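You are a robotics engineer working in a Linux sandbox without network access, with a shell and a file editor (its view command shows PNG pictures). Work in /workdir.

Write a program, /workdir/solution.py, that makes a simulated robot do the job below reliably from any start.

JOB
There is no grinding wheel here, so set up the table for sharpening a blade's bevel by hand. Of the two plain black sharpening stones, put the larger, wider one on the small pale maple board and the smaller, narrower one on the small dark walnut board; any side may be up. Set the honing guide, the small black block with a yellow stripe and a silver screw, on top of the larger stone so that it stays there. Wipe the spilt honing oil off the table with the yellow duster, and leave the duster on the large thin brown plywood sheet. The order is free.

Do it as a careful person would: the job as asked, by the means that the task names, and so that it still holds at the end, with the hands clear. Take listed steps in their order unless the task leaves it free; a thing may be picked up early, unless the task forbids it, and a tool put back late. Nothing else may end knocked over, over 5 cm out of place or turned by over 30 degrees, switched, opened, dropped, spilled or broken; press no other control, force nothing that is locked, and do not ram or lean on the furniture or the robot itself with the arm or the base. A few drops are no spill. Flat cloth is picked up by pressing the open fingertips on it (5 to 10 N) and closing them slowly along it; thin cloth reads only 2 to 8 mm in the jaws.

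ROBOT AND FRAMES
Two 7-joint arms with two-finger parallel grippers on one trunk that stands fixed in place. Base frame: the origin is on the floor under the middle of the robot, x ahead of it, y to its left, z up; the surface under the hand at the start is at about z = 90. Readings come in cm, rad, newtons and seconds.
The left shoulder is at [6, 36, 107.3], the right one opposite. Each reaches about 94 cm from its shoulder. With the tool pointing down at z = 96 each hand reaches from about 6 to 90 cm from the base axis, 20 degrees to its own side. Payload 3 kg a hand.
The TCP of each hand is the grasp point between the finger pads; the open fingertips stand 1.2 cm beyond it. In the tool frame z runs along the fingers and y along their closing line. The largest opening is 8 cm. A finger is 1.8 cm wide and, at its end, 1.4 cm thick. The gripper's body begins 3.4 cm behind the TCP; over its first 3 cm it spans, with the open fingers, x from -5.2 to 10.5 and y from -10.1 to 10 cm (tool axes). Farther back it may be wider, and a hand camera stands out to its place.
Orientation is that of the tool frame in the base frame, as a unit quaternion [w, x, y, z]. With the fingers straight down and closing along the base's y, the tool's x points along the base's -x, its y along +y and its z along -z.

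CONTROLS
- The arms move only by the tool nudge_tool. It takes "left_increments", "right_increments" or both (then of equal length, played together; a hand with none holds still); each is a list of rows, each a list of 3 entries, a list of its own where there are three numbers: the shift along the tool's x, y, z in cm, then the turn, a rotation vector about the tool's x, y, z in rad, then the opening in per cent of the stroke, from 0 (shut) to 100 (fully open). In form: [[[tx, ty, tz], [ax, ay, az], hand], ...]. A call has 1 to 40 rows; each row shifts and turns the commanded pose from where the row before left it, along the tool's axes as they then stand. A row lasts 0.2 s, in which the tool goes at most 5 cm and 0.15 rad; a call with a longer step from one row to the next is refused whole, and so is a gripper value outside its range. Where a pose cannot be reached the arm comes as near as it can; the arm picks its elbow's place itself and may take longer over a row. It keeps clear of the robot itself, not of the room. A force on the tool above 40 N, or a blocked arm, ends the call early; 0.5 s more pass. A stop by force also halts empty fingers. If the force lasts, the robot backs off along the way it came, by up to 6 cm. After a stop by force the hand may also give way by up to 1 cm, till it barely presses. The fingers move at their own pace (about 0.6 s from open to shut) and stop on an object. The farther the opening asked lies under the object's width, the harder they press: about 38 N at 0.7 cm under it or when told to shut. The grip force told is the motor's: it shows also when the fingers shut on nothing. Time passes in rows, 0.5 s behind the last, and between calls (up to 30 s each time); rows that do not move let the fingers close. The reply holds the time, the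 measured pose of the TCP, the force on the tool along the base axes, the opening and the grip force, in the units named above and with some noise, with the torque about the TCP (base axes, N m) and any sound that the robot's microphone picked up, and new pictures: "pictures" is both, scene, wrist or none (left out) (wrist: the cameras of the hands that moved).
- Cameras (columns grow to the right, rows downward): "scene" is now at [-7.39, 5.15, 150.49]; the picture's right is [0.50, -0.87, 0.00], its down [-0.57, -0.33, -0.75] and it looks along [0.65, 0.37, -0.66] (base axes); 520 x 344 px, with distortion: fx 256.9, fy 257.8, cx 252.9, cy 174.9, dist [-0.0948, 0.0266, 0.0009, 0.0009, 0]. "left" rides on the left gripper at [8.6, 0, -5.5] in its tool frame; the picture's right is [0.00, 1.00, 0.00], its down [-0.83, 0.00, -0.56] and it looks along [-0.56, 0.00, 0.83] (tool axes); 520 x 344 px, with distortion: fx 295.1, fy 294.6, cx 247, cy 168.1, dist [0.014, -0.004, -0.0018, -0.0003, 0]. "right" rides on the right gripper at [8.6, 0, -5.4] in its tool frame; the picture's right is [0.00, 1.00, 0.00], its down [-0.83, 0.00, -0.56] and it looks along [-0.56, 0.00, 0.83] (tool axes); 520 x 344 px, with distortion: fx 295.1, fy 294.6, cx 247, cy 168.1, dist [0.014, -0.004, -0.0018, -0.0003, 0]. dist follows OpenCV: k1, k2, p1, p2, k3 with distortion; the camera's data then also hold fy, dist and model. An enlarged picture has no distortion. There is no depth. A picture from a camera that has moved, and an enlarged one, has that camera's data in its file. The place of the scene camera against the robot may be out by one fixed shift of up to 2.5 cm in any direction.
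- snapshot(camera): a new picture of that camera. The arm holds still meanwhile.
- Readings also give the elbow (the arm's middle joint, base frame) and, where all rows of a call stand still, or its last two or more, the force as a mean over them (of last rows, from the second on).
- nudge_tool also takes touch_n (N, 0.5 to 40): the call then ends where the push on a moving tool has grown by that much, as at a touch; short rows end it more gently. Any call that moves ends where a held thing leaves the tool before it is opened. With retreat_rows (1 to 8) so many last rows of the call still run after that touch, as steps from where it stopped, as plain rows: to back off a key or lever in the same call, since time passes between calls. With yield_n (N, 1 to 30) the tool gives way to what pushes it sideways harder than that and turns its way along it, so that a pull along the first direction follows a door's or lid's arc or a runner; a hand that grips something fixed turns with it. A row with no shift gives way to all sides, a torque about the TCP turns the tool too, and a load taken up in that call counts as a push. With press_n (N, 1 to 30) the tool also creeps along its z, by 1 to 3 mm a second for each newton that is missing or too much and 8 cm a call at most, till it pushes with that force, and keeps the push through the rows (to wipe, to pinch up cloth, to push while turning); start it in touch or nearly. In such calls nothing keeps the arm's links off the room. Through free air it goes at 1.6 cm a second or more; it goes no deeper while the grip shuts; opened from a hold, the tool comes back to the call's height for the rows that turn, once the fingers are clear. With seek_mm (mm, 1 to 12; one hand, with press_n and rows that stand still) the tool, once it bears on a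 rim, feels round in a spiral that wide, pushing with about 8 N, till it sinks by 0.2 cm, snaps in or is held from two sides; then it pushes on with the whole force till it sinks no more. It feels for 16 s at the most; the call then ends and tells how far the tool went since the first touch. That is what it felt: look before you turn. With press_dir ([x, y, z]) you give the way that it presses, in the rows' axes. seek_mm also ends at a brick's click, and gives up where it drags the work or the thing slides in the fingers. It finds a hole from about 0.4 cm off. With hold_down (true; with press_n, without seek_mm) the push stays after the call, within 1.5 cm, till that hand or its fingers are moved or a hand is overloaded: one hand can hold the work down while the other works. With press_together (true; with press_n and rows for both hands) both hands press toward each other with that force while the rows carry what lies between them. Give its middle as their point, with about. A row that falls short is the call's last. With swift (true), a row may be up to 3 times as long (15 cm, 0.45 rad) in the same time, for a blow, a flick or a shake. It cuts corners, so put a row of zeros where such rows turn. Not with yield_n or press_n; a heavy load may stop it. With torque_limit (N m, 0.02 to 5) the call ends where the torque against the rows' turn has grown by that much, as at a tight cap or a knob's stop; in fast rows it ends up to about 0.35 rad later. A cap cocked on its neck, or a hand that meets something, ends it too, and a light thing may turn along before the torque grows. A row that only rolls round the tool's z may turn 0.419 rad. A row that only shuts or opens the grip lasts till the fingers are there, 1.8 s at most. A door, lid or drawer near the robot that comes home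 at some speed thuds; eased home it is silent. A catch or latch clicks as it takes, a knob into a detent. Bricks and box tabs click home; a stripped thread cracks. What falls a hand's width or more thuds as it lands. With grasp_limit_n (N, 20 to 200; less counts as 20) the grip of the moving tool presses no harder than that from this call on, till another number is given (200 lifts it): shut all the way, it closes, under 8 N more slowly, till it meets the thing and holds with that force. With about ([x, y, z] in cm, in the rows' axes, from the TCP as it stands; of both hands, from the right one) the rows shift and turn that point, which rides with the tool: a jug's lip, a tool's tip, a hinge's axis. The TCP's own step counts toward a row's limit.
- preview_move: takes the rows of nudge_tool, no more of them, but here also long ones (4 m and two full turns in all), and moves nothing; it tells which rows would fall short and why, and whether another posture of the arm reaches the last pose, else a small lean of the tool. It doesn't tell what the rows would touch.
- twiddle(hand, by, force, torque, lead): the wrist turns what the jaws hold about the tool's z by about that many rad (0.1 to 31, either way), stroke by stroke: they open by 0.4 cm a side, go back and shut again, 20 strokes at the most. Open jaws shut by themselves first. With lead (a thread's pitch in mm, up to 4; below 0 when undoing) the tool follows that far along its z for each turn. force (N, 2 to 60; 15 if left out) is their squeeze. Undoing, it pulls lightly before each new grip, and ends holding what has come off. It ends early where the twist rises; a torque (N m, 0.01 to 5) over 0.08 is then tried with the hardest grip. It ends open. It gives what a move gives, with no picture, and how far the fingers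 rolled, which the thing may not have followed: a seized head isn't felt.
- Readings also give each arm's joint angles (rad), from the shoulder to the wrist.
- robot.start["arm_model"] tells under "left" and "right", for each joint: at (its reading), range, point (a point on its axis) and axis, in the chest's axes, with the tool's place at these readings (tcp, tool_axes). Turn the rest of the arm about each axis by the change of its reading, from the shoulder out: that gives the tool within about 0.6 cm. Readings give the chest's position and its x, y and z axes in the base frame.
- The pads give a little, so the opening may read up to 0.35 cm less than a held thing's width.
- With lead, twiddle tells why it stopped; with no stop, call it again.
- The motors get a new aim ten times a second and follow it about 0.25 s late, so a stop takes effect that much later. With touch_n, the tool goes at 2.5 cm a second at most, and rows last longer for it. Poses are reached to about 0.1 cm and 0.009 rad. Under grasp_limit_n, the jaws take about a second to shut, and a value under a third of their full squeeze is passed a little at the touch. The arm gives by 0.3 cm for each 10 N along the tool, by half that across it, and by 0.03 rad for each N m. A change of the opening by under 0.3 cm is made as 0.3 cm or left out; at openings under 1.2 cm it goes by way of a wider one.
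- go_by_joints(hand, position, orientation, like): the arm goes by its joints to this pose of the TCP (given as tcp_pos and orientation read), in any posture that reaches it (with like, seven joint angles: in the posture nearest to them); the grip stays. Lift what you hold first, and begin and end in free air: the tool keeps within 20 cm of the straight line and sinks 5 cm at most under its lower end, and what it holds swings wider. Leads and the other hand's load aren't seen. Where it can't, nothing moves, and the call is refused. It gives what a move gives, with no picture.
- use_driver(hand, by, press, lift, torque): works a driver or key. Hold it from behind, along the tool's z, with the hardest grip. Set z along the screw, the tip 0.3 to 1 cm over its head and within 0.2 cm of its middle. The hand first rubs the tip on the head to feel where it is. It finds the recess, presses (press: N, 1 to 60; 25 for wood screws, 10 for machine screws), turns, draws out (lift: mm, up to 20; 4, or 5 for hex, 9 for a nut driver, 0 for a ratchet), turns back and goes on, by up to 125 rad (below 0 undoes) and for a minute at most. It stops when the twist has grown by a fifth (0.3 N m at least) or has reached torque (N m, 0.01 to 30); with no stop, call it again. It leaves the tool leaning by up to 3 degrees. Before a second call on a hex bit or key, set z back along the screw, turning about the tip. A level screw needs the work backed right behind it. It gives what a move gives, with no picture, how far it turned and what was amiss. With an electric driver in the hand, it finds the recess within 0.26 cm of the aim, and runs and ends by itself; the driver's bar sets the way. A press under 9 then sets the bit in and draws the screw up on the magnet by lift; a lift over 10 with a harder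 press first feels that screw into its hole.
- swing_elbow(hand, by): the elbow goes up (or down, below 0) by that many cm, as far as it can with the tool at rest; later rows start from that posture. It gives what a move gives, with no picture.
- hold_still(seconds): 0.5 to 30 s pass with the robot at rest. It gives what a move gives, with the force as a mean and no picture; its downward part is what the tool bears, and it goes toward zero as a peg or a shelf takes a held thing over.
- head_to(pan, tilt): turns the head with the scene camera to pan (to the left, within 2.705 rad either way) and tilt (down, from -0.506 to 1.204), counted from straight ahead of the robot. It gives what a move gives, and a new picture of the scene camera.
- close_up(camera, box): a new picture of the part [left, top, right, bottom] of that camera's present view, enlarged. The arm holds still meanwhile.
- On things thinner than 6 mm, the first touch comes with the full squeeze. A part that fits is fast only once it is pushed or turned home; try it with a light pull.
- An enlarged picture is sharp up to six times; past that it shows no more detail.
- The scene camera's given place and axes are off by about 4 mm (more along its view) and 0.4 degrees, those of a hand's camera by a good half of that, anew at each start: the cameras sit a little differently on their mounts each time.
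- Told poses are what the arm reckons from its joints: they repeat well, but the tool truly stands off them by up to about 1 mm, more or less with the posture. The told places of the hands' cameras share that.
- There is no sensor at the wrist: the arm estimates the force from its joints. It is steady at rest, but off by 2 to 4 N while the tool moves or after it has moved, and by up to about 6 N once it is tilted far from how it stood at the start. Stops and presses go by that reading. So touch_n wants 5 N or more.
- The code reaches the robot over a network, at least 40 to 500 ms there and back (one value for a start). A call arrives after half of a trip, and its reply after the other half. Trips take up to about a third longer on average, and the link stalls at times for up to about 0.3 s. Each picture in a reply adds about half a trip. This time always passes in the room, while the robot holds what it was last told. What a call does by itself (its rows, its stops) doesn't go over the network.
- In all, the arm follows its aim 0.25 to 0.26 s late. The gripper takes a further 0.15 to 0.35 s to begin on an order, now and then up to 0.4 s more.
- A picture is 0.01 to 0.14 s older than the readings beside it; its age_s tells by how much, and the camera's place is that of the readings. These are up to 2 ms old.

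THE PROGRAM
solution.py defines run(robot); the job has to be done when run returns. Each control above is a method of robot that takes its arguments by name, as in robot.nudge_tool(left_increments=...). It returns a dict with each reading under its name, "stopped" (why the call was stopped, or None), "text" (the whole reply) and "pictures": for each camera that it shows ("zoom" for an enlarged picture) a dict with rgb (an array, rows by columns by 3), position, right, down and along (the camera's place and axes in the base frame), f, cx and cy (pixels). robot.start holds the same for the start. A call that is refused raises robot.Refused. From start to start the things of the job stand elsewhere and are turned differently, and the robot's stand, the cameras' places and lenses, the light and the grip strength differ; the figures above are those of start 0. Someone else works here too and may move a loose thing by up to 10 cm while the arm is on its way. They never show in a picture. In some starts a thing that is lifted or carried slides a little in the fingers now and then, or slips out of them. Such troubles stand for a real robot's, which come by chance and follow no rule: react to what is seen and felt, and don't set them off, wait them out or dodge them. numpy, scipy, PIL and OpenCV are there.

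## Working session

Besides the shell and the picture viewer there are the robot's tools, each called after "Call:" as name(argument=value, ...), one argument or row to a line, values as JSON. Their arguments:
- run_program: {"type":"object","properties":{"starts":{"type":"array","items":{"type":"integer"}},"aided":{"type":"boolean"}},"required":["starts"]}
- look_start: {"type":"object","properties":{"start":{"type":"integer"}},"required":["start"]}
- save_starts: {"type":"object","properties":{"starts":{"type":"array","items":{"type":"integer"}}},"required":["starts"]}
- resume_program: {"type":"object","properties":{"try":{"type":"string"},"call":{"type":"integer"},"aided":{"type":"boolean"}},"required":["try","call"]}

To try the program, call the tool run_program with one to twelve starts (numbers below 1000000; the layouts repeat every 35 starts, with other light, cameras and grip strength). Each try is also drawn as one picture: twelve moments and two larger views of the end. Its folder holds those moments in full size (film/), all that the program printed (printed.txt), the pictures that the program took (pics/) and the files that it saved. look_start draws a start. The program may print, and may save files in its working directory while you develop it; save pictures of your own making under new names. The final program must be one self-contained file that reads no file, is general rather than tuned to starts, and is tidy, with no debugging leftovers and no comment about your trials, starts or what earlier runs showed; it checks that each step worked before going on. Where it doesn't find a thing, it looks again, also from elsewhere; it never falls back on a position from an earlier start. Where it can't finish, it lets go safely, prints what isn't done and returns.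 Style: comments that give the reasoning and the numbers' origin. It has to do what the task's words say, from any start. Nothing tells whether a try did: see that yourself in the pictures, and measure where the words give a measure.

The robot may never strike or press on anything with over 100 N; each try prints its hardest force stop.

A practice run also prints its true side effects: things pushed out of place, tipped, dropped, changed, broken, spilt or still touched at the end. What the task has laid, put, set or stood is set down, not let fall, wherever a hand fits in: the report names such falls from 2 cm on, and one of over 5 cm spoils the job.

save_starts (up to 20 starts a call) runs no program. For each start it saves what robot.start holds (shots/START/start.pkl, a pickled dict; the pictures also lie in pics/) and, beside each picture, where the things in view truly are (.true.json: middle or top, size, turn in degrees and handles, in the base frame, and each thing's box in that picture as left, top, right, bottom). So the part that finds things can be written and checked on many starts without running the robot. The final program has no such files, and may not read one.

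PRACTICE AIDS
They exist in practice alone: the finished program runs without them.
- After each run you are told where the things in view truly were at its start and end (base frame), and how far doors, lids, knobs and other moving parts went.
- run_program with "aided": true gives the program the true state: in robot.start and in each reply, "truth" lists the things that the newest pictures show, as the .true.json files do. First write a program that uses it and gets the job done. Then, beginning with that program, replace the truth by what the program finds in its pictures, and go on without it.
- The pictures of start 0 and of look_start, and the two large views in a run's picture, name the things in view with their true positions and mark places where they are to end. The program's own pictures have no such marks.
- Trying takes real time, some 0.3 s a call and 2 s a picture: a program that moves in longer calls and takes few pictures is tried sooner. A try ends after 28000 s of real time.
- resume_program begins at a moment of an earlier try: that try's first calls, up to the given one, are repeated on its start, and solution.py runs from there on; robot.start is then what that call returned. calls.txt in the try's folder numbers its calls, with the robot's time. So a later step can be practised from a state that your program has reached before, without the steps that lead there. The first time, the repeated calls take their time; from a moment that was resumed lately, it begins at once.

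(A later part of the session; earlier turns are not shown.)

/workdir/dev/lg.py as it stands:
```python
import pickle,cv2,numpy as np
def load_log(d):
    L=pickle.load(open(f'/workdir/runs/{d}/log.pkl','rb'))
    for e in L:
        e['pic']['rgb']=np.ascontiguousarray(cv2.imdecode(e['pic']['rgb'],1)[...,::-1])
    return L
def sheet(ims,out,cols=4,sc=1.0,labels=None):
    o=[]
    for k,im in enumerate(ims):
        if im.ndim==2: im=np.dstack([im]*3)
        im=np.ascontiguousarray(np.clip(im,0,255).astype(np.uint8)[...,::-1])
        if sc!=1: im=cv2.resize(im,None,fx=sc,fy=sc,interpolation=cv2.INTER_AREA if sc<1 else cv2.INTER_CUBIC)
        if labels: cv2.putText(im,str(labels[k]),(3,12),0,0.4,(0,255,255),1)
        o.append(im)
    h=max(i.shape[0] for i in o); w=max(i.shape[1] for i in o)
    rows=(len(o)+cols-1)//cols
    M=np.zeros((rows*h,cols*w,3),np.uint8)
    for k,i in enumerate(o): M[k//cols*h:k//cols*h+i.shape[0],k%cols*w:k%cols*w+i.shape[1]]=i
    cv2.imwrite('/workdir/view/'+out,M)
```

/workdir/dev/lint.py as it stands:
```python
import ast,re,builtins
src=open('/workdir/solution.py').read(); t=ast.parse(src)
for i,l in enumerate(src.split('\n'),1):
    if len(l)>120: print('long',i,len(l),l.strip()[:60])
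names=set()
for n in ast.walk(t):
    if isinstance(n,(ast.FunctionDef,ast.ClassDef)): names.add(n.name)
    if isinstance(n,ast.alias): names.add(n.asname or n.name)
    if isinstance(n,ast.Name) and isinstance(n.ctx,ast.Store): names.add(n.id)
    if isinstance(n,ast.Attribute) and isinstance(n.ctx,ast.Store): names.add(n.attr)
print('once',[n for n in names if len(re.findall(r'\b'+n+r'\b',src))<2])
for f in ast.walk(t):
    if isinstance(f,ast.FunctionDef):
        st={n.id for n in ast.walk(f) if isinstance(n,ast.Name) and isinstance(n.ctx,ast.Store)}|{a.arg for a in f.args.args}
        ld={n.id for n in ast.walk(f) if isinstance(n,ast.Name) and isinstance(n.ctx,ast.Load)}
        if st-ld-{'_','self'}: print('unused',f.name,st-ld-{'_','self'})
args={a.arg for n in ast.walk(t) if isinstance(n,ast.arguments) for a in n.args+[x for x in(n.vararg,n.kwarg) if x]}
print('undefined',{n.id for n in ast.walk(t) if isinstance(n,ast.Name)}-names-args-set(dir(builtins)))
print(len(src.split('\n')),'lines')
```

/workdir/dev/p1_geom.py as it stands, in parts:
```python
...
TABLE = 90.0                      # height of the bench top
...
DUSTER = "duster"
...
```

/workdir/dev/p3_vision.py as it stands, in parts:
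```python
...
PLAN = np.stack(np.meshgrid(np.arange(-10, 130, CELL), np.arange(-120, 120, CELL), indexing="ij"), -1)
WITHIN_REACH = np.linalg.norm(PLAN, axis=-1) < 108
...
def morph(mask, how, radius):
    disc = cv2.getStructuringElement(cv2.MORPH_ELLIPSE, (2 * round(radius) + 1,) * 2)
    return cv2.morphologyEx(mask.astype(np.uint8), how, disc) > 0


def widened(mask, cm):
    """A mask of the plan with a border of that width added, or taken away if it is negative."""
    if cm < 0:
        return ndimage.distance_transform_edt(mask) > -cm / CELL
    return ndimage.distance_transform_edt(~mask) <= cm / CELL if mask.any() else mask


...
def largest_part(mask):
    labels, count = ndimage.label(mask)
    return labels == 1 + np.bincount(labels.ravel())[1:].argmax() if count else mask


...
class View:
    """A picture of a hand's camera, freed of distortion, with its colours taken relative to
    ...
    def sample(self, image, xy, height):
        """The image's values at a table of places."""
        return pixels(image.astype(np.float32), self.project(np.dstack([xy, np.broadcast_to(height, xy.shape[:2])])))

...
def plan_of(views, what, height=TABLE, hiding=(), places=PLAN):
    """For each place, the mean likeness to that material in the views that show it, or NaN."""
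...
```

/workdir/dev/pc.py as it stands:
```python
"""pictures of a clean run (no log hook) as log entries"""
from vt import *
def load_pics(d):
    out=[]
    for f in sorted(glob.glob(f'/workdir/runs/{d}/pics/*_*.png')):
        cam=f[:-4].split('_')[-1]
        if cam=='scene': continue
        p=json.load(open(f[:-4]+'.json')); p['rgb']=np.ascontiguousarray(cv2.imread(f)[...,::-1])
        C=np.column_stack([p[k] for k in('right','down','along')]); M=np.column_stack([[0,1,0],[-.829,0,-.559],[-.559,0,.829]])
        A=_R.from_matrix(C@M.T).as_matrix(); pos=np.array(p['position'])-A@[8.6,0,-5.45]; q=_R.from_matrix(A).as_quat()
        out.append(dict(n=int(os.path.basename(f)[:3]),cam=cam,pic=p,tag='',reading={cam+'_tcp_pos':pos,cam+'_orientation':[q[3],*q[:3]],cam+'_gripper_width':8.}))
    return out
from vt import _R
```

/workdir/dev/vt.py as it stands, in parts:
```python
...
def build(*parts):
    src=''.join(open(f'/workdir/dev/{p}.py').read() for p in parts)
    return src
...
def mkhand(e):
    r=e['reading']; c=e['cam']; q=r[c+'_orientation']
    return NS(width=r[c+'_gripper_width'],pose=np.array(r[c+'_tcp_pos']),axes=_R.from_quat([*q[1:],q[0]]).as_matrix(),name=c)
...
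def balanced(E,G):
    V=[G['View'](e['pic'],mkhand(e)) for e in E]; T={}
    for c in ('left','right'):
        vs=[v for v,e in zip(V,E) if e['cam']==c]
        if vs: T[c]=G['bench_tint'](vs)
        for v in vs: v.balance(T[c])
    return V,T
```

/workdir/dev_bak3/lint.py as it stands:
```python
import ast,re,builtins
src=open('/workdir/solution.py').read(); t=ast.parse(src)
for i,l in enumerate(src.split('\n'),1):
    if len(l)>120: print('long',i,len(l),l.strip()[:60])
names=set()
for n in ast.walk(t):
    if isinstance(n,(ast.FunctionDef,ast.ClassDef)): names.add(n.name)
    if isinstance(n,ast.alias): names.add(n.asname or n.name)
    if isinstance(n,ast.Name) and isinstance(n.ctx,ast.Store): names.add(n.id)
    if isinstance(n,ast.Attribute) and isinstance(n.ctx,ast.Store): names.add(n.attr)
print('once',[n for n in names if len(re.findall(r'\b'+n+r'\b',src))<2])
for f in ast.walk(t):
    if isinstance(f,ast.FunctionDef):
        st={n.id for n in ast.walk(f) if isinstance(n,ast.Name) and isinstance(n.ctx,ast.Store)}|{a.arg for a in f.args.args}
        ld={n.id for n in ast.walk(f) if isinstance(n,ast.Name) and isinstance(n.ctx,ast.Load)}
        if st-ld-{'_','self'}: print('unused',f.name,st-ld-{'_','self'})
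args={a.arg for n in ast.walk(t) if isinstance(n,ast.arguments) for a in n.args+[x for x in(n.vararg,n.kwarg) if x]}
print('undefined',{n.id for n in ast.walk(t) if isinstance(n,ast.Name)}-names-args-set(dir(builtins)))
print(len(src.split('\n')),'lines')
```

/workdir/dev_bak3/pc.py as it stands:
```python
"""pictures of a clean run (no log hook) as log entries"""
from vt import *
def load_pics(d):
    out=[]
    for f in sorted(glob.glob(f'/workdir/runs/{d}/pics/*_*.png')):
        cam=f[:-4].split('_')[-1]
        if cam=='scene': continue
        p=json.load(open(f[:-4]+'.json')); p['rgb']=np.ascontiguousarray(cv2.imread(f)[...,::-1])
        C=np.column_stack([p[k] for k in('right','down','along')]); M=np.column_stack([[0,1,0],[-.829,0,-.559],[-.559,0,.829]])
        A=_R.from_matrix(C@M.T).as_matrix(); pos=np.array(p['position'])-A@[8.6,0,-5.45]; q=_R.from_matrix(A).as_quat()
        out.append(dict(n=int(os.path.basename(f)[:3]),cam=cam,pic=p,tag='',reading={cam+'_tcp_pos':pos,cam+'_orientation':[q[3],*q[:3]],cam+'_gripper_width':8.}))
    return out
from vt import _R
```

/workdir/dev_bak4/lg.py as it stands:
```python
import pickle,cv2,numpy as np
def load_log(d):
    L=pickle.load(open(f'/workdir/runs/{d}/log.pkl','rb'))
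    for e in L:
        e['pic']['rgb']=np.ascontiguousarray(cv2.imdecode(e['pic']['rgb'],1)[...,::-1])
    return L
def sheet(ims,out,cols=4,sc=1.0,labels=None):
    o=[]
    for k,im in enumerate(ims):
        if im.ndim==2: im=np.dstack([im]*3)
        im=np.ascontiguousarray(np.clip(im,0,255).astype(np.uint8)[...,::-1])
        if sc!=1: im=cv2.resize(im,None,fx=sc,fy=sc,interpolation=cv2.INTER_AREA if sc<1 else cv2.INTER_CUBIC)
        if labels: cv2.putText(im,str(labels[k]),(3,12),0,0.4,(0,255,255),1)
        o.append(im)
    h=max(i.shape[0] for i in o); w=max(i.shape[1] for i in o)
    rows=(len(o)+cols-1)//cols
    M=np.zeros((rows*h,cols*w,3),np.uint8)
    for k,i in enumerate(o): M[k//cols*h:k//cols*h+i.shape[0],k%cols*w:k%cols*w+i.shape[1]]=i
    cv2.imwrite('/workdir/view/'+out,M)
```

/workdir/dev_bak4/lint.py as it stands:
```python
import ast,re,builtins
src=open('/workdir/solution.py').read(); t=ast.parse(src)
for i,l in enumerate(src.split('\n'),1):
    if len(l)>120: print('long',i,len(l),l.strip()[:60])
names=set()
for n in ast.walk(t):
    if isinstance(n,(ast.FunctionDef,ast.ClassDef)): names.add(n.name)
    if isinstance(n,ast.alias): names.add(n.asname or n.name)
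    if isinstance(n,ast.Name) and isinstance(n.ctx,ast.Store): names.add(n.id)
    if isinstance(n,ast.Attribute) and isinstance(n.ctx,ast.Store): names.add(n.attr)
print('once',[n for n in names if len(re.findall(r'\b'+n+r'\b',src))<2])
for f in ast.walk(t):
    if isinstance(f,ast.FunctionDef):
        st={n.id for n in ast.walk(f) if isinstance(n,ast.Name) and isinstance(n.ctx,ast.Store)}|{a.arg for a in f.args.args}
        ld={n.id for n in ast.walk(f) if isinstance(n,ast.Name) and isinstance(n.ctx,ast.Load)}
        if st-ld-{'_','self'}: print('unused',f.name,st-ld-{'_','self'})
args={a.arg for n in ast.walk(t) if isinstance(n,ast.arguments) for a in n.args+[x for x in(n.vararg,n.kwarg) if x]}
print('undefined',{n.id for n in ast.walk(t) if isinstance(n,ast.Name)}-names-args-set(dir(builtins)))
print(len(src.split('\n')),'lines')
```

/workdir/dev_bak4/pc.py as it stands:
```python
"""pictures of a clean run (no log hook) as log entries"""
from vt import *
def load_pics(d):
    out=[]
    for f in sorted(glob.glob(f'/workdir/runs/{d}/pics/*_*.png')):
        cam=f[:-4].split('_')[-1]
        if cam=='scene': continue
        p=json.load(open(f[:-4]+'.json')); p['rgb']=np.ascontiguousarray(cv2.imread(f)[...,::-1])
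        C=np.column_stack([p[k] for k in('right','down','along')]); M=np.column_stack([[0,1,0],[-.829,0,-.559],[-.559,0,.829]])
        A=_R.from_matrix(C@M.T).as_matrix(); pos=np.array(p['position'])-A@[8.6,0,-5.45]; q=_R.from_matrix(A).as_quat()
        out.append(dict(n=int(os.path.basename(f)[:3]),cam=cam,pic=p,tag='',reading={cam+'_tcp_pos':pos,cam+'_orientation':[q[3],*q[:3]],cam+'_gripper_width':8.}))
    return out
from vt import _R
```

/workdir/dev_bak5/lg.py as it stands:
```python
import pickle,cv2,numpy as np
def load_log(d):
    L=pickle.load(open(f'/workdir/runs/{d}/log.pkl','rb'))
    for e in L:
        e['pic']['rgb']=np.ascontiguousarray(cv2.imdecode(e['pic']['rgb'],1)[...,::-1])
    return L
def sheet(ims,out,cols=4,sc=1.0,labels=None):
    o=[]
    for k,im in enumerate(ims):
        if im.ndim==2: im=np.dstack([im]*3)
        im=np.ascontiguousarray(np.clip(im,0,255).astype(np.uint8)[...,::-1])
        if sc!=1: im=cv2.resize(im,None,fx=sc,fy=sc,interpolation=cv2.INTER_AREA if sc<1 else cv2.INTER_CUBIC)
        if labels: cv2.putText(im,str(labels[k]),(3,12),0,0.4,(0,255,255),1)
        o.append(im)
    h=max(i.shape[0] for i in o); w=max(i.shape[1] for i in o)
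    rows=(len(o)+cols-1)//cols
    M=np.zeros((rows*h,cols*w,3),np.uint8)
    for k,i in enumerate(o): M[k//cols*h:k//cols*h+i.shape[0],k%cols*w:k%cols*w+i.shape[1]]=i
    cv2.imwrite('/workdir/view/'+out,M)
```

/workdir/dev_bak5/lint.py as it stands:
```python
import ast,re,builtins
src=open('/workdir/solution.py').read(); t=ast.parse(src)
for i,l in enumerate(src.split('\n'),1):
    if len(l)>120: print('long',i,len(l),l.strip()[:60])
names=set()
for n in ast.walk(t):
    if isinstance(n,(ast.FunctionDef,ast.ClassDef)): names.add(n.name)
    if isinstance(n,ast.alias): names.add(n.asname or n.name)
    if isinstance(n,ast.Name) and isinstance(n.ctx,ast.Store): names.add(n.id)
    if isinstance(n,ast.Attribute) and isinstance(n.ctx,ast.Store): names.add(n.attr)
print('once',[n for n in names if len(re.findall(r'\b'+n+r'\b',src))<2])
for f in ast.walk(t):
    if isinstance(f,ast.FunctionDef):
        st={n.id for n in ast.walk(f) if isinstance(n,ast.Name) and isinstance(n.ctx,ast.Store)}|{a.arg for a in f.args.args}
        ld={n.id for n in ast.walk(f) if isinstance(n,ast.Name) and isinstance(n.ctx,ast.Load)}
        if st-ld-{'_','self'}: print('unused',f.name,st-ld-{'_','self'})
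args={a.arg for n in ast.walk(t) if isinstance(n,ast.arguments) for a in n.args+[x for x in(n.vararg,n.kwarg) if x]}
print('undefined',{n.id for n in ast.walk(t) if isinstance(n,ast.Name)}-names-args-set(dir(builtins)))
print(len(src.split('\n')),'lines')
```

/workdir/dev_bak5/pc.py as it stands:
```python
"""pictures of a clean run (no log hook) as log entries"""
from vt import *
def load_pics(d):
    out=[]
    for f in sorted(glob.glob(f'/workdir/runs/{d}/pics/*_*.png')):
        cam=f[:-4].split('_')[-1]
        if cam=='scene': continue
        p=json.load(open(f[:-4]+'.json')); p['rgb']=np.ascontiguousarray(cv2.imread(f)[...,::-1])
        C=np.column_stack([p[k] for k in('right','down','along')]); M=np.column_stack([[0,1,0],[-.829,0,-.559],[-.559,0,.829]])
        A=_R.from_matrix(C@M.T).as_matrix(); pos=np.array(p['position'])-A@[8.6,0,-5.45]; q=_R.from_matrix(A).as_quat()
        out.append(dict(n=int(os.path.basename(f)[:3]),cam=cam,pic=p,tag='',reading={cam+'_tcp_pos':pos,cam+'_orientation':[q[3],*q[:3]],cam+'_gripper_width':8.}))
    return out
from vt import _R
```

```bash
cd /workdir/dev && cat > t_oil2.py <<'E'
"""oil place before/after for clean runs, rectified from the first and last survey"""
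from pc import *
exec(build('p1_geom','p2_arm','p3_vision'))
sets=sorted(os.path.basename(d) for pat in sys.argv[1].split(',') for d in glob.glob('/workdir/runs/'+pat)); ims=[]; lab=[]
for d in sets:
    L=load_pics(d); high=[e for e in L if e['reading'][e['cam']+'_tcp_pos'][2]>133]
    first,last=high[:6],high[-7:]
    V,T=balanced(first,globals())
    m=largest_part(morph(morph((plan_of(V,'oil')>.5)&widened(plan_of(V,'bench')>.5,3)&WITHIN_REACH&~widened(plan_of(V,DUSTER,91)>.5,2),cv2.MORPH_CLOSE,2),cv2.MORPH_OPEN,4))
    c=PLAN[m].mean(0); pl=c+np.stack(np.meshgrid(*[np.arange(-7.5,7.5,.1)]*2,indexing='ij'),-1)
    for E in (first,last):
        best=None
        for e in E:
            v=View(e['pic'],mkhand(e))
            sc=v.sample(v.valid&(v.colour[...,0]>4),pl,TABLE).mean()*100-np.linalg.norm(v.position[:2]-c)*.3
            if best is None or sc>best[0]: best=(sc,v.sample(cv2.undistort(e['pic']['rgb'],v.lens,np.array(e['pic']['dist'])),pl,TABLE))
        ims.append(best[1]); lab.append(d[9:])
sheet(ims,'oil.png',cols=8,labels=lab)
E
timeout 560 python3 t_oil2.py '012_*,013_*'; grep -n 'def sheet' -A10 lg.py
```

```text
7:def sheet(ims,out,cols=4,sc=1.0,labels=None):
8-    o=[]
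9-    for k,im in enumerate(ims):
10-        if im.ndim==2: im=np.dstack([im]*3)
11-        im=np.ascontiguousarray(np.clip(im,0,255).astype(np.uint8)[...,::-1])
12-        if sc!=1: im=cv2.resize(im,None,fx=sc,fy=sc,interpolation=cv2.INTER_AREA if sc<1 else cv2.INTER_CUBIC)
13-        if labels: cv2.putText(im,str(labels[k]),(3,12),0,0.4,(0,255,255),1)
14-        o.append(im)
15-    h=max(i.shape[0] for i in o); w=max(i.shape[1] for i in o)
16-    rows=(len(o)+cols-1)//cols
17-    M=np.zeros((rows*h,cols*w,3),np.uint8)
```

View /workdir/view/oil.png

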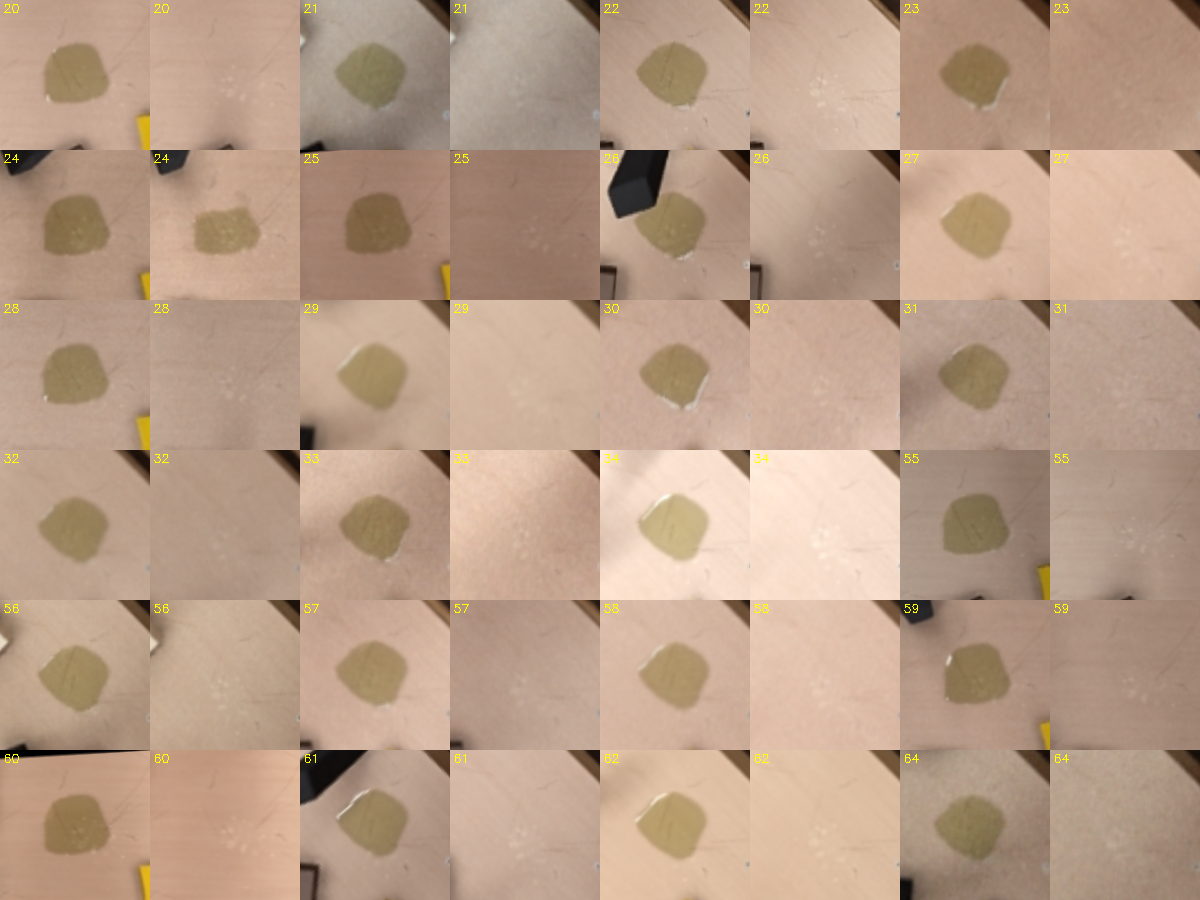

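```bash
cd /workdir; cmp solution.py dev/solution_v3.py && python3 dev/lint.py && grep -n 'pickle\|open(\|truth' solution.py
```

```text
once []
undefined {'trouble'}
1948 lines
```

Call:
run_program(
  starts=[100,101,102,103,104,105,106,107,108,109,110,111],
)

```text
start 100: the program ran to its end; ended at 395 s after 157 calls; force stops 0; side effects: none; picture: runs/019_start100/film.png
truly, at the start (base frame, cm): sharpening stone middle [54.4, -20.1, 95.4], turned 13.0 degrees; figured maple sample middle [73.6, -33.6, 90.9], turned -135.0 degrees; sharpening stone middle [69.9, -15.8, 95.2], turned 92.0 degrees; walnut cover plate middle [88.6, -16.6, 90.6], turned -8.0 degrees; honing guide middle [48.5, -29.1, 92.2], turned 55.0 degrees; yellow duster middle [97.0, 2.0, 90.4], its own corners [[94.3, 17.8, 90.6], [81.8, 0.3, 90.5], [99.7, -13.0, 90.5], [112.4, 3.5, 90.6]], 96% lying open; thin plywood offcut middle [56.6, -45.2, 90.3], turned -45.0 degrees
truly, at the end (base frame, cm): sharpening stone middle [73.8, -33.4, 97.2], turned 13.0 degrees; figured maple sample middle [73.6, -33.6, 90.9], turned -135.0 degrees; sharpening stone middle [88.7, -16.5, 96.5], turned 97.0 degrees; walnut cover plate middle [88.6, -16.6, 90.6], turned -8.0 degrees; honing guide middle [73.5, -33.2, 104.8], turned 9.0 degrees; yellow duster middle [56.9, -44.4, 92.3], its own corners [[52.2, -47.1, 90.9], [47.8, -46.4, 90.9], [54.0, -44.1, 90.9], [61.3, -45.1, 90.9]], 30% lying open; thin plywood offcut middle [56.6, -45.2, 90.3], turned -45.0 degrees; guitar drawing middle [91.4, -58.0, 90.1], its own corners [[118.7, 0.3, 91.8], [37.3, -86.1, 97.1], [64.6, -115.3, 92.0], [148.3, -28.9, 92.2]], 100% lying open
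truly, parts that move: bevel tongue turns from 0 (shut) to 175 (open) degrees: 9 at the start, 9 to 9 on the way, 9 at the end; bevel locking knob turns from 0 (shut) to 120 (open) degrees: 0 at the start, 0 to 0 on the way, 0 at the end

start 101: the program ran to its end; ended at 483 s after 233 calls; force stops 0; side effects: none; picture: runs/019_start101/film.png
truly, at the start (base frame, cm): sharpening stone middle [77.3, -12.4, 95.4], turned 141.0 degrees; figured maple sample middle [67.9, -23.6, 90.9], turned 139.0 degrees; sharpening stone middle [58.6, -13.2, 95.2], turned -147.0 degrees; walnut cover plate middle [88.7, -18.0, 90.6], turned -136.0 degrees; honing guide middle [53.2, -21.5, 92.2], turned 135.0 degrees; yellow duster middle [97.0, 2.0, 90.4], its own corners [[94.3, 17.8, 90.6], [81.8, 0.3, 90.5], [99.7, -13.0, 90.5], [112.4, 3.5, 90.6]], 96% lying open; thin plywood offcut middle [56.6, -45.3, 90.3], turned -45.0 degrees
truly, at the end (base frame, cm): sharpening stone middle [68.2, -23.7, 97.2], turned 139.0 degrees; figured maple sample middle [67.9, -23.6, 90.9], turned 139.0 degrees; sharpening stone middle [89.0, -17.7, 96.4], turned -77.0 degrees; walnut cover plate middle [88.7, -18.0, 90.6], turned -136.0 degrees; honing guide middle [68.6, -23.5, 104.8], turned 140.0 degrees; yellow duster middle [56.2, -45.3, 92.9], its own corners [[49.0, -45.2, 90.9], [48.7, -45.3, 91.8], [52.9, -44.0, 90.9], [58.7, -40.6, 90.9]], 24% lying open; thin plywood offcut middle [56.6, -45.3, 90.3], turned -45.0 degrees
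truly, parts that move: bevel tongue turns from 0 (shut) to 175 (open) degrees: 9 at the start, 9 to 9 on the way, 9 at the end

start 102: the program ran to its end; ended at 325 s after 148 calls; force stops 0; side effects: none; picture: runs/019_start102/film.png
truly, at the start (base frame, cm): sharpening stone middle [51.4, 6.0, 95.4], turned -168.0 degrees; figured maple sample middle [74.2, -5.5, 90.9], turned 115.0 degrees; sharpening stone middle [63.3, 5.9, 95.2], turned 169.0 degrees; walnut cover plate middle [82.7, 12.6, 90.6], turned -40.0 degrees; honing guide middle [43.6, -4.7, 92.2], turned 43.0 degrees; yellow duster middle [93.5, 26.8, 90.4], its own corners [[90.8, 42.7, 90.6], [78.6, 24.9, 90.5], [96.0, 11.9, 90.5], [108.9, 28.3, 90.6]], 94% lying open; thin plywood offcut middle [53.0, -20.5, 90.3], turned -45.0 degrees
truly, at the end (base frame, cm): sharpening stone middle [74.4, -5.7, 97.2], turned -154.0 degrees; figured maple sample middle [74.2, -5.5, 90.9], turned 115.0 degrees; sharpening stone middle [82.9, 12.8, 96.4], turned 168.0 degrees; walnut cover plate middle [82.7, 12.6, 90.6], turned -40.0 degrees; honing guide middle [74.8, -5.9, 104.8], turned 30.0 degrees; yellow duster middle [53.1, -20.0, 92.2], its own corners [[50.9, -21.0, 90.9], [43.6, -19.6, 91.0], [49.4, -27.2, 90.9], [54.7, -15.5, 90.8]], 34% lying open; thin plywood offcut middle [53.0, -20.5, 90.3], turned -45.0 degrees
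truly, parts that move: bevel tongue turns from 0 (shut) to 175 (open) degrees: 9 at the start, 9 to 9 on the way, 9 at the end

start 103: the program ran to its end; ended at 352 s after 129 calls; force stops 0; side effects: none; picture: runs/019_start103/film.png
truly, at the start (base frame, cm): sharpening stone middle [38.3, -27.0, 95.4], turned -147.0 degrees; figured maple sample middle [75.7, -29.0, 90.9], turned -135.0 degrees; sharpening stone middle [76.7, -12.2, 95.2], turned 75.0 degrees; walnut cover plate middle [84.9, -21.2, 90.6], turned -135.0 degrees; honing guide middle [62.0, -24.0, 92.2], turned 171.0 degrees; yellow duster middle [97.0, 2.0, 90.4], its own corners [[94.3, 17.8, 90.6], [81.8, 0.3, 90.5], [99.7, -13.0, 90.5], [112.4, 3.5, 90.6]], 96% lying open; thin plywood offcut middle [56.6, -45.2, 90.3], turned -45.0 degrees
truly, at the end (base frame, cm): sharpening stone middle [75.6, -29.0, 97.2], turned -46.0 degrees; figured maple sample middle [75.7, -29.0, 90.9], turned -135.0 degrees; sharpening stone middle [85.2, -21.0, 96.4], turned 87.0 degrees; walnut cover plate middle [84.9, -21.2, 90.6], turned -135.0 degrees; honing guide middle [75.6, -28.9, 104.8], turned 135.0 degrees; yellow duster middle [57.3, -46.2, 92.1], its own corners [[51.7, -42.0, 90.9], [49.2, -44.3, 91.5], [48.1, -47.5, 90.9], [61.2, -47.3, 90.8]], 32% lying open; thin plywood offcut middle [56.6, -45.2, 90.3], turned -45.0 degrees
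truly, parts that move: bevel tongue turns from 0 (shut) to 175 (open) degrees: 9 at the start, 9 to 9 on the way, 9 at the end; bevel locking knob turns from 0 (shut) to 120 (open) degrees: 0 at the start, 0 to 0 on the way, 0 at the end

start 104: the program ran to its end; ended at 302 s after 129 calls; force stops 0; side effects: none; picture: runs/019_start104/film.png
truly, at the start (base frame, cm): sharpening stone middle [73.5, -17.9, 95.4], turned 52.0 degrees; figured maple sample middle [70.4, -34.0, 90.9], turned -60.0 degrees; sharpening stone middle [58.3, -7.1, 95.2], turned 135.0 degrees; walnut cover plate middle [81.3, -24.7, 90.6], turned -135.0 degrees; honing guide middle [58.3, -28.2, 92.2], turned -68.0 degrees; yellow duster middle [93.5, -1.5, 90.4], its own corners [[90.8, 14.3, 90.6], [78.2, -3.2, 90.5], [96.1, -16.5, 90.5], [108.9, 0.0, 90.6]], 96% lying open; thin plywood offcut middle [50.8, -45.5, 90.3], turned 44.0 degrees
truly, at the end (base frame, cm): sharpening stone middle [70.5, -34.1, 97.2], turned 45.0 degrees; figured maple sample middle [70.4, -34.0, 90.9], turned -60.0 degrees; sharpening stone middle [81.5, -24.9, 96.4], turned 134.0 degrees; walnut cover plate middle [81.3, -24.7, 90.6], turned -135.0 degrees; honing guide middle [70.8, -34.4, 104.8], turned -135.0 degrees; yellow duster middle [51.5, -45.8, 92.4], its own corners [[47.5, -43.9, 90.9], [41.7, -45.2, 90.9], [44.5, -43.3, 90.9], [54.8, -47.2, 90.9]], 30% lying open; thin plywood offcut middle [50.8, -45.5, 90.3], turned 44.0 degrees
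truly, parts that move: bevel tongue turns from 0 (shut) to 175 (open) degrees: 9 at the start, 9 to 9 on the way, 9 at the end

start 105: the program ran to its end; ended at 392 s after 159 calls; force stops 0; side effects: none; picture: runs/019_start105/film.png
truly, at the start (base frame, cm): sharpening stone middle [37.9, 36.6, 95.4], turned -88.0 degrees; figured maple sample middle [64.0, 33.0, 90.9], turned -90.0 degrees; sharpening stone middle [38.2, 60.5, 95.2], turned 128.0 degrees; walnut cover plate middle [63.5, 47.8, 90.6], turned 154.0 degrees; honing guide middle [38.8, 9.6, 92.2], turned -158.0 degrees; yellow duster middle [57.2, 70.0, 90.4], its own corners [[44.1, 79.3, 90.6], [47.6, 58.0, 90.5], [69.7, 61.3, 90.5], [67.0, 82.0, 90.6]], 96% lying open; thin plywood offcut middle [62.0, 8.0, 90.3], turned 0.0 degrees
truly, at the end (base frame, cm): sharpening stone middle [63.7, 33.0, 97.2], turned -90.0 degrees; figured maple sample middle [64.0, 33.0, 90.9], turned -90.0 degrees; sharpening stone middle [63.2, 48.0, 96.4], turned 124.0 degrees; walnut cover plate middle [63.5, 47.8, 90.6], turned 154.0 degrees; honing guide middle [63.7, 32.9, 104.8], turned -94.0 degrees; yellow duster middle [61.9, 8.1, 92.2], its own corners [[67.6, 10.1, 90.9], [56.4, 14.0, 90.9], [57.1, -0.8, 90.9], [66.3, 3.1, 91.0]], 37% lying open; thin plywood offcut middle [62.0, 8.0, 90.3], turned 0.0 degrees
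truly, parts that move: bevel locking knob turns from 0 (shut) to 120 (open) degrees: 0 at the start, 0 to 0 on the way, 0 at the end; bevel tongue turns from 0 (shut) to 175 (open) degrees: 9 at the start, 9 to 9 on the way, 9 at the end
Trouble: the left hand stopped in row 2 (left hand): the held thing left the tool; the commanded pose is now the measured one.

start 106: the program ran to its end; ended at 321 s after 162 calls; force stops 0; side effects: none; picture: runs/019_start106/film.png
truly, at the start (base frame, cm): sharpening stone middle [62.1, 18.7, 95.4], turned 116.0 degrees; figured maple sample middle [72.1, -4.2, 90.9], turned -135.0 degrees; sharpening stone middle [79.6, 18.8, 95.2], turned 125.0 degrees; walnut cover plate middle [86.3, 8.0, 90.6], turned 42.0 degrees; honing guide middle [54.2, 2.9, 92.2], turned 31.0 degrees; yellow duster middle [93.5, 26.7, 90.4], its own corners [[90.8, 42.6, 90.6], [78.2, 25.1, 90.5], [96.1, 11.7, 90.5], [108.9, 28.3, 90.6]], 96% lying open; thin plywood offcut middle [53.0, -20.5, 90.3], turned -45.0 degrees; guitar drawing middle [87.8, -33.2, 90.1], its own corners [[115.2, 25.0, 91.8], [33.7, -61.4, 97.0], [61.0, -90.5, 91.9], [144.7, -4.1, 92.2]], 100% lying open; laminated neck blank middle [90.9, -39.0, 92.7], turned -132.0 degrees
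truly, at the end (base frame, cm): sharpening stone middle [72.1, -3.9, 97.2], turned 105.0 degrees; figured maple sample middle [72.1, -4.2, 90.9], turned -135.0 degrees; sharpening stone middle [86.5, 8.3, 96.4], turned 71.0 degrees; walnut cover plate middle [86.3, 8.0, 90.6], turned 42.0 degrees; honing guide middle [72.1, -4.1, 104.8], turned 102.0 degrees; yellow duster middle [51.7, -21.4, 92.7], its own corners [[50.0, -14.9, 91.2], [47.1, -23.9, 91.6], [52.6, -18.0, 90.9], [57.1, -20.0, 90.8]], 28% lying open; thin plywood offcut middle [53.0, -20.5, 90.3], turned -45.0 degrees
truly, parts that move: bevel tongue turns from 0 (shut) to 175 (open) degrees: 9 at the start, 9 to 9 on the way, 9 at the end

start 107: the program ran to its end; ended at 346 s after 140 calls; force stops 0; side effects: none; picture: runs/019_start107/film.png
truly, at the start (base frame, cm): sharpening stone middle [57.1, 14.4, 95.4], turned -116.0 degrees; figured maple sample middle [72.1, -4.2, 90.9], turned -135.0 degrees; sharpening stone middle [45.4, 2.0, 95.2], turned 65.0 degrees; walnut cover plate middle [81.3, 8.5, 90.6], turned -167.0 degrees; honing guide middle [60.8, 2.3, 92.2], turned -57.0 degrees; yellow duster middle [93.5, 26.7, 90.4], its own corners [[90.8, 42.6, 90.6], [78.2, 25.1, 90.5], [96.1, 11.7, 90.5], [108.9, 28.3, 90.6]], 96% lying open; thin plywood offcut middle [52.4, -18.2, 90.3], turned -42.0 degrees; guitar drawing middle [87.8, -33.2, 90.1], its own corners [[115.2, 25.0, 91.8], [33.7, -61.4, 97.1], [61.0, -90.5, 91.9], [144.7, -4.1, 92.2]], 100% lying open
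truly, at the end (base frame, cm): sharpening stone middle [72.3, -4.1, 97.2], turned -119.0 degrees; figured maple sample middle [72.1, -4.2, 90.9], turned -135.0 degrees; sharpening stone middle [81.4, 8.8, 96.4], turned 73.0 degrees; walnut cover plate middle [81.3, 8.5, 90.6], turned -167.0 degrees; honing guide middle [72.5, -4.2, 104.8], turned 58.0 degrees; yellow duster middle [51.6, -18.7, 92.8], its own corners [[46.0, -12.1, 90.9], [52.2, -24.0, 90.9], [48.2, -20.7, 90.9], [54.1, -10.8, 91.4]], 32% lying open; thin plywood offcut middle [52.4, -18.2, 90.3], turned -42.0 degrees
truly, parts that move: bevel tongue turns from 0 (shut) to 175 (open) degrees: 9 at the start, 9 to 9 on the way, 9 at the end

start 108: the program ran to its end; ended at 282 s after 136 calls; force stops 0; side effects: none; picture: runs/019_start108/film.png
truly, at the start (base frame, cm): sharpening stone middle [50.4, 5.2, 95.4], turned -166.0 degrees; figured maple sample middle [69.3, 0.9, 90.9], turned -36.0 degrees; sharpening stone middle [61.2, 6.6, 95.2], turned -115.0 degrees; walnut cover plate middle [85.8, 10.1, 90.6], turned -22.0 degrees; honing guide middle [46.0, -1.1, 92.2], turned -71.0 degrees; yellow duster middle [93.6, 27.0, 90.5], its own corners [[90.6, 42.8, 90.6], [78.8, 24.7, 90.5], [95.7, 12.2, 90.5], [108.9, 28.4, 90.6]], 94% lying open; thin plywood offcut middle [54.4, -18.3, 90.3], turned -46.0 degrees
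truly, at the end (base frame, cm): sharpening stone middle [69.2, 0.9, 97.2], turned -156.0 degrees; figured maple sample middle [69.3, 0.9, 90.9], turned -36.0 degrees; sharpening stone middle [85.6, 10.1, 96.4], turned -23.0 degrees; walnut cover plate middle [85.8, 10.1, 90.6], turned -22.0 degrees; honing guide middle [69.0, 0.7, 104.8], turned -151.0 degrees; yellow duster middle [53.9, -19.2, 92.6], its own corners [[49.0, -15.9, 90.9], [50.4, -22.1, 90.9], [52.0, -17.8, 90.9], [57.8, -11.9, 91.1]], 29% lying open; thin plywood offcut middle [54.4, -18.3, 90.3], turned -46.0 degrees
truly, parts that move: bevel tongue turns from 0 (shut) to 175 (open) degrees: 9 at the start, 9 to 9 on the way, 9 at the end; bevel locking knob turns from 0 (shut) to 120 (open) degrees: 0 at the start, 0 to 0 on the way, 0 at the end

start 109: the program ran to its end; ended at 337 s after 148 calls; force stops 0; side effects: none; picture: runs/019_start109/film.png
truly, at the start (base frame, cm): sharpening stone middle [33.5, 51.4, 95.4], turned 59.0 degrees; figured maple sample middle [49.0, 43.0, 90.9], turned -90.0 degrees; sharpening stone middle [42.6, 34.7, 95.2], turned 9.0 degrees; walnut cover plate middle [49.9, 62.7, 90.6], turned 157.0 degrees; honing guide middle [22.5, 17.1, 92.2], turned -113.0 degrees; yellow duster middle [42.1, 80.3, 90.5], its own corners [[28.8, 89.3, 90.6], [33.3, 68.2, 90.5], [54.1, 71.3, 90.5], [52.0, 92.0, 90.6]], 93% lying open; thin plywood offcut middle [43.0, 16.7, 90.3], turned -91.0 degrees
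truly, at the end (base frame, cm): sharpening stone middle [49.1, 42.9, 97.2], turned 44.0 degrees; figured maple sample middle [49.0, 43.0, 90.9], turned -90.0 degrees; sharpening stone middle [49.5, 62.8, 96.4], turned 5.0 degrees; walnut cover plate middle [49.9, 62.7, 90.6], turned 157.0 degrees; honing guide middle [48.7, 42.7, 104.8], turned -131.0 degrees; yellow duster middle [42.2, 17.2, 92.6], its own corners [[40.9, 8.8, 90.9], [40.3, 16.1, 90.8], [47.2, 27.1, 90.9], [39.5, 19.5, 90.9]], 31% lying open; thin plywood offcut middle [43.0, 16.7, 90.3], turned -91.0 degrees
truly, parts that move: bevel locking knob turns from 0 (shut) to 120 (open) degrees: 0 at the start, 0 to 0 on the way, 0 at the end; bevel tongue turns from 0 (shut) to 175 (open) degrees: 9 at the start, 9 to 9 on the way, 9 at the end

start 110: the program ran to its end; ended at 280 s after 136 calls; force stops 0; side effects: none; picture: runs/019_start110/film.png
truly, at the start (base frame, cm): sharpening stone middle [73.6, 11.0, 95.4], turned 129.0 degrees; figured maple sample middle [64.3, 2.3, 90.9], turned 83.0 degrees; sharpening stone middle [49.0, 6.7, 95.2], turned -24.0 degrees; walnut cover plate middle [88.9, 7.6, 90.6], turned -47.0 degrees; honing guide middle [36.3, -6.0, 92.2], turned -93.0 degrees; yellow duster middle [93.5, 26.9, 90.4], its own corners [[90.7, 42.7, 90.6], [78.7, 24.8, 90.5], [95.9, 11.9, 90.5], [108.9, 28.3, 90.6]], 94% lying open; thin plywood offcut middle [53.0, -20.5, 90.3], turned -45.0 degrees; guitar drawing middle [87.9, -33.2, 90.1], its own corners [[115.2, 25.0, 91.8], [33.7, -61.4, 97.0], [61.0, -90.5, 91.9], [144.7, -4.1, 92.2]], 100% lying open; laminated neck blank middle [90.9, -38.9, 92.7], turned -132.0 degrees
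truly, at the end (base frame, cm): sharpening stone middle [64.3, 2.4, 97.2], turned 129.0 degrees; figured maple sample middle [64.3, 2.3, 90.9], turned 83.0 degrees; sharpening stone middle [89.0, 7.8, 96.4], turned -107.0 degrees; walnut cover plate middle [88.9, 7.6, 90.6], turned -47.0 degrees; honing guide middle [64.1, 2.6, 104.8], turned -47.0 degrees; yellow duster middle [52.4, -20.5, 92.6], its own corners [[44.4, -16.2, 90.9], [49.4, -27.6, 91.1], [51.3, -22.2, 90.9], [57.9, -20.6, 90.9]], 27% lying open; thin plywood offcut middle [53.0, -20.5, 90.3], turned -45.0 degrees
truly, parts that move: bevel tongue turns from 0 (shut) to 175 (open) degrees: 9 at the start, 9 to 9 on the way, 9 at the end; bevel locking knob turns from 0 (shut) to 120 (open) degrees: 0 at the start, 0 to 0 on the way, 0 at the end

start 111: the program ran to its end; ended at 361 s after 159 calls; force stops 0; side effects: none; picture: runs/019_start111/film.png
truly, at the start (base frame, cm): sharpening stone middle [67.0, 9.3, 95.4], turned -176.0 degrees; figured maple sample middle [72.1, -4.2, 90.9], turned -135.0 degrees; sharpening stone middle [80.1, 18.7, 95.2], turned -67.0 degrees; walnut cover plate middle [87.3, 8.3, 90.6], turned 144.0 degrees; honing guide middle [52.9, 7.9, 92.2], turned 38.0 degrees; yellow duster middle [93.5, 26.7, 90.4], its own corners [[90.8, 42.6, 90.6], [78.2, 25.1, 90.5], [96.1, 11.7, 90.5], [108.9, 28.3, 90.6]], 96% lying open; thin plywood offcut middle [49.1, -16.2, 90.3], turned -141.0 degrees
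truly, at the end (base frame, cm): sharpening stone middle [72.3, -4.2, 97.2], turned -165.0 degrees; figured maple sample middle [72.1, -4.2, 90.9], turned -135.0 degrees; sharpening stone middle [87.6, 8.5, 96.4], turned -96.0 degrees; walnut cover plate middle [87.3, 8.3, 90.6], turned 144.0 degrees; honing guide middle [72.0, -4.1, 104.8], turned 21.0 degrees; yellow duster middle [48.7, -16.3, 92.4], its own corners [[41.7, -10.8, 90.9], [46.2, -23.2, 91.0], [48.7, -11.0, 91.0], [53.5, -16.9, 90.9]], 31% lying open; thin plywood offcut middle [49.1, -16.2, 90.3], turned -141.0 degrees
truly, parts that move: bevel locking knob turns from 0 (shut) to 120 (open) degrees: 0 at the start, 0 to 0 on the way, 0 at the end; bevel tongue turns from 0 (shut) to 175 (open) degrees: 9 at the start, 9 to 9 on the way, 9 at the end
```

```bash
cd /workdir; cat /tmp/mc4.out; cat /tmp/mc4.a /tmp/mc4.b | wc -l; cat runs/019_*/printed.txt; cd dev && timeout 500 python3 t_oil2.py '019_*'
```

```text
70
70
Trouble: the left hand stopped in row 2 (left hand): the held thing left the tool; the commanded pose is now the measured one.
```

View /workdir/view/oil.png

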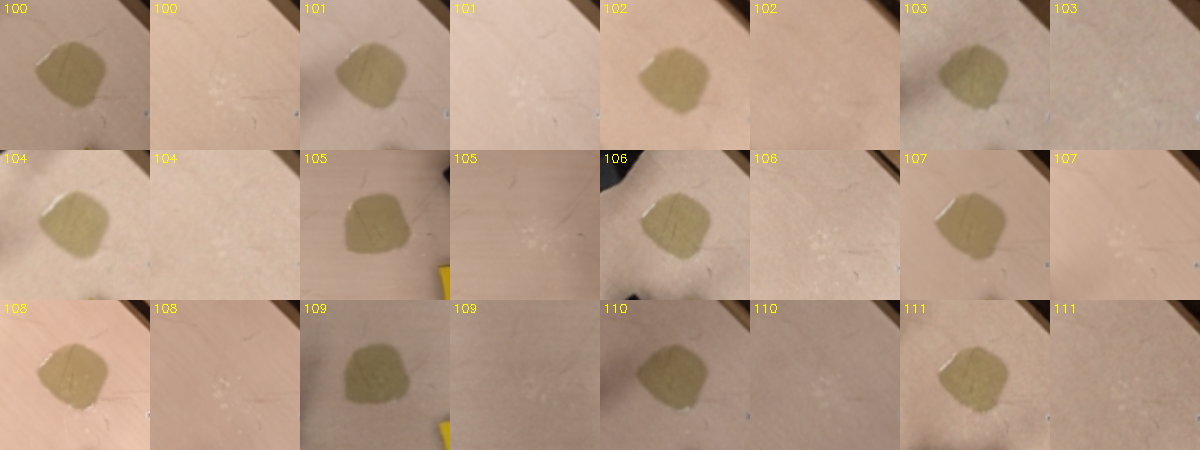

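View /workdir/runs/019_start101/film.png

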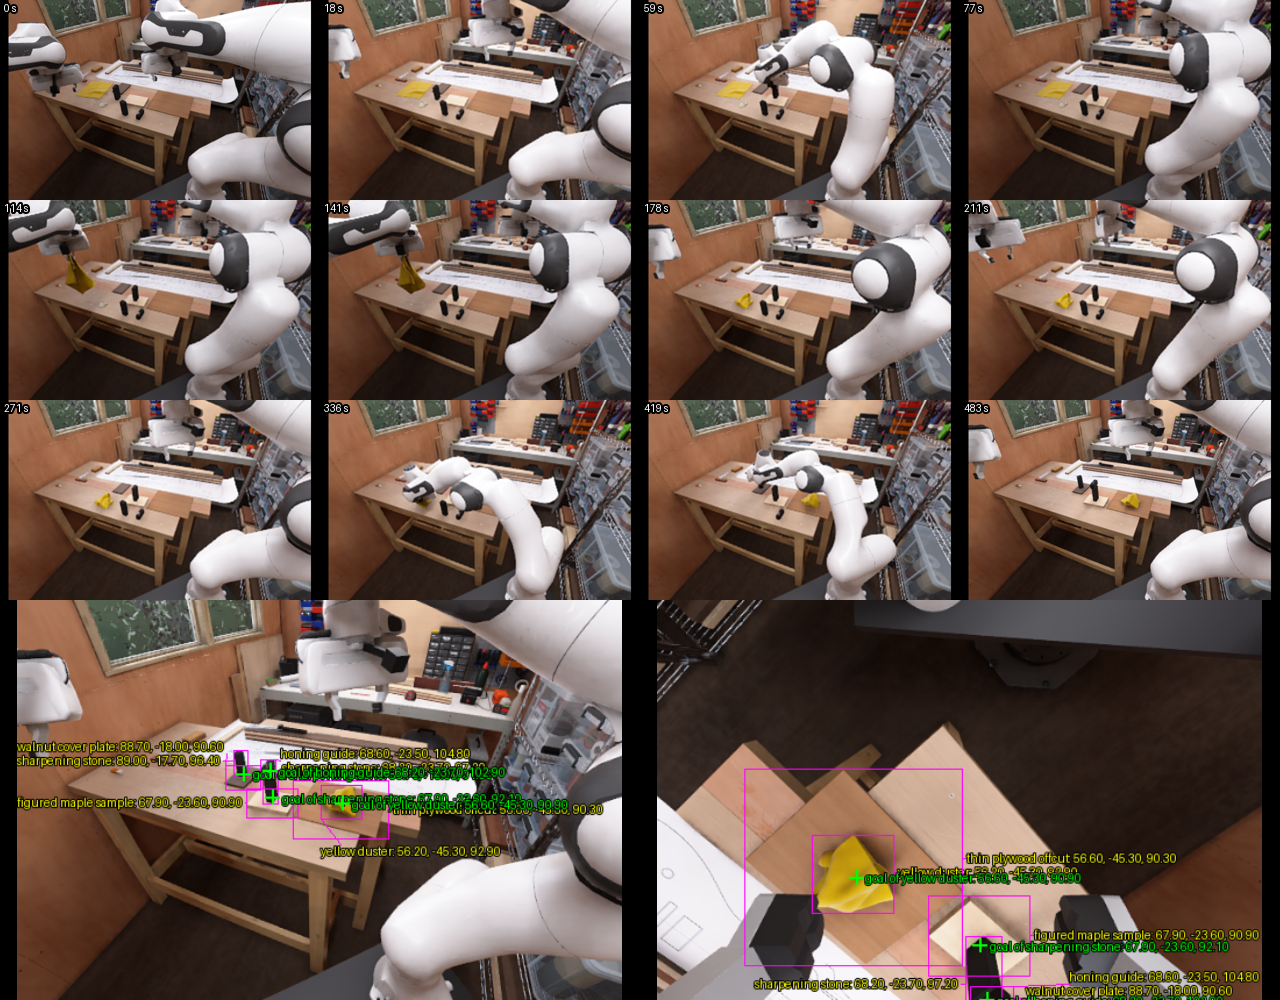

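```bash
cd /workdir; cd dev && cat > t_101.py <<'E'
from pc import *
exec(build('p1_geom','p2_arm','p3_vision'))
L=load_pics(sys.argv[1])
T={int(l.split()[0]):float(l.split()[1]) for l in open(f'/workdir/runs/{sys.argv[1]}/calls.txt') if l[0].isdigit()}
print(' '.join(f"{e['n']}{e['cam'][0]}@{T.get(e['n'],0):.0f}"+('' if e['reading'][e['cam']+'_tcp_pos'][2]>133 else str(e['reading'][e['cam']+'_tcp_pos'].round().astype(int).tolist()).replace(' ','')) for e in L))
E
python3 t_101.py 019_start101
```

```text
0l@0[56,13,117] 0r@0[41,-31,122] 7r@10 9r@12 12r@13 14r@16 15l@16 17l@18 20l@45 24r@52[73,-12,119] 28r@59[76,-11,106] 31r@65[77,-12,99] 36r@73[68,-23,103] 44r@92[67,-22,108] 51l@125[85,6,119] 54l@137[88,5,106] 86l@200 88l@206 90l@209 91r@211 93r@213 96r@216 98r@219 103r@234[71,-5,119] 106r@237[76,-2,106] 113r@251 116r@253 118r@255 120r@256 121l@257 123l@260 125l@262 130r@279[71,-4,119] 133r@282[76,-2,106] 140r@294 142r@296 144r@298 147r@301 148l@303 150l@311 152l@316 157r@336[71,-4,119] 160r@346[76,-2,106] 167r@368 169r@370 171r@372 173r@374 174l@376 176l@376 178l@378 201r@430 203r@436 205r@441 208r@445 209l@448 211l@450 213l@456 216r@461[56,-9,119] 220r@469[57,-9,105] 222r@472[59,-13,98] 226r@476[88,-18,102] 233r@483[84,-19,106] 236r@0[53,-22,119] 239r@0[54,-22,100] 241r@0[53,-21,92] 246r@0[65,-28,107] 252r@0[69,-23,113] 259r@0 261r@0 263r@0 265r@0 266l@0 268l@0 270l@0
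```

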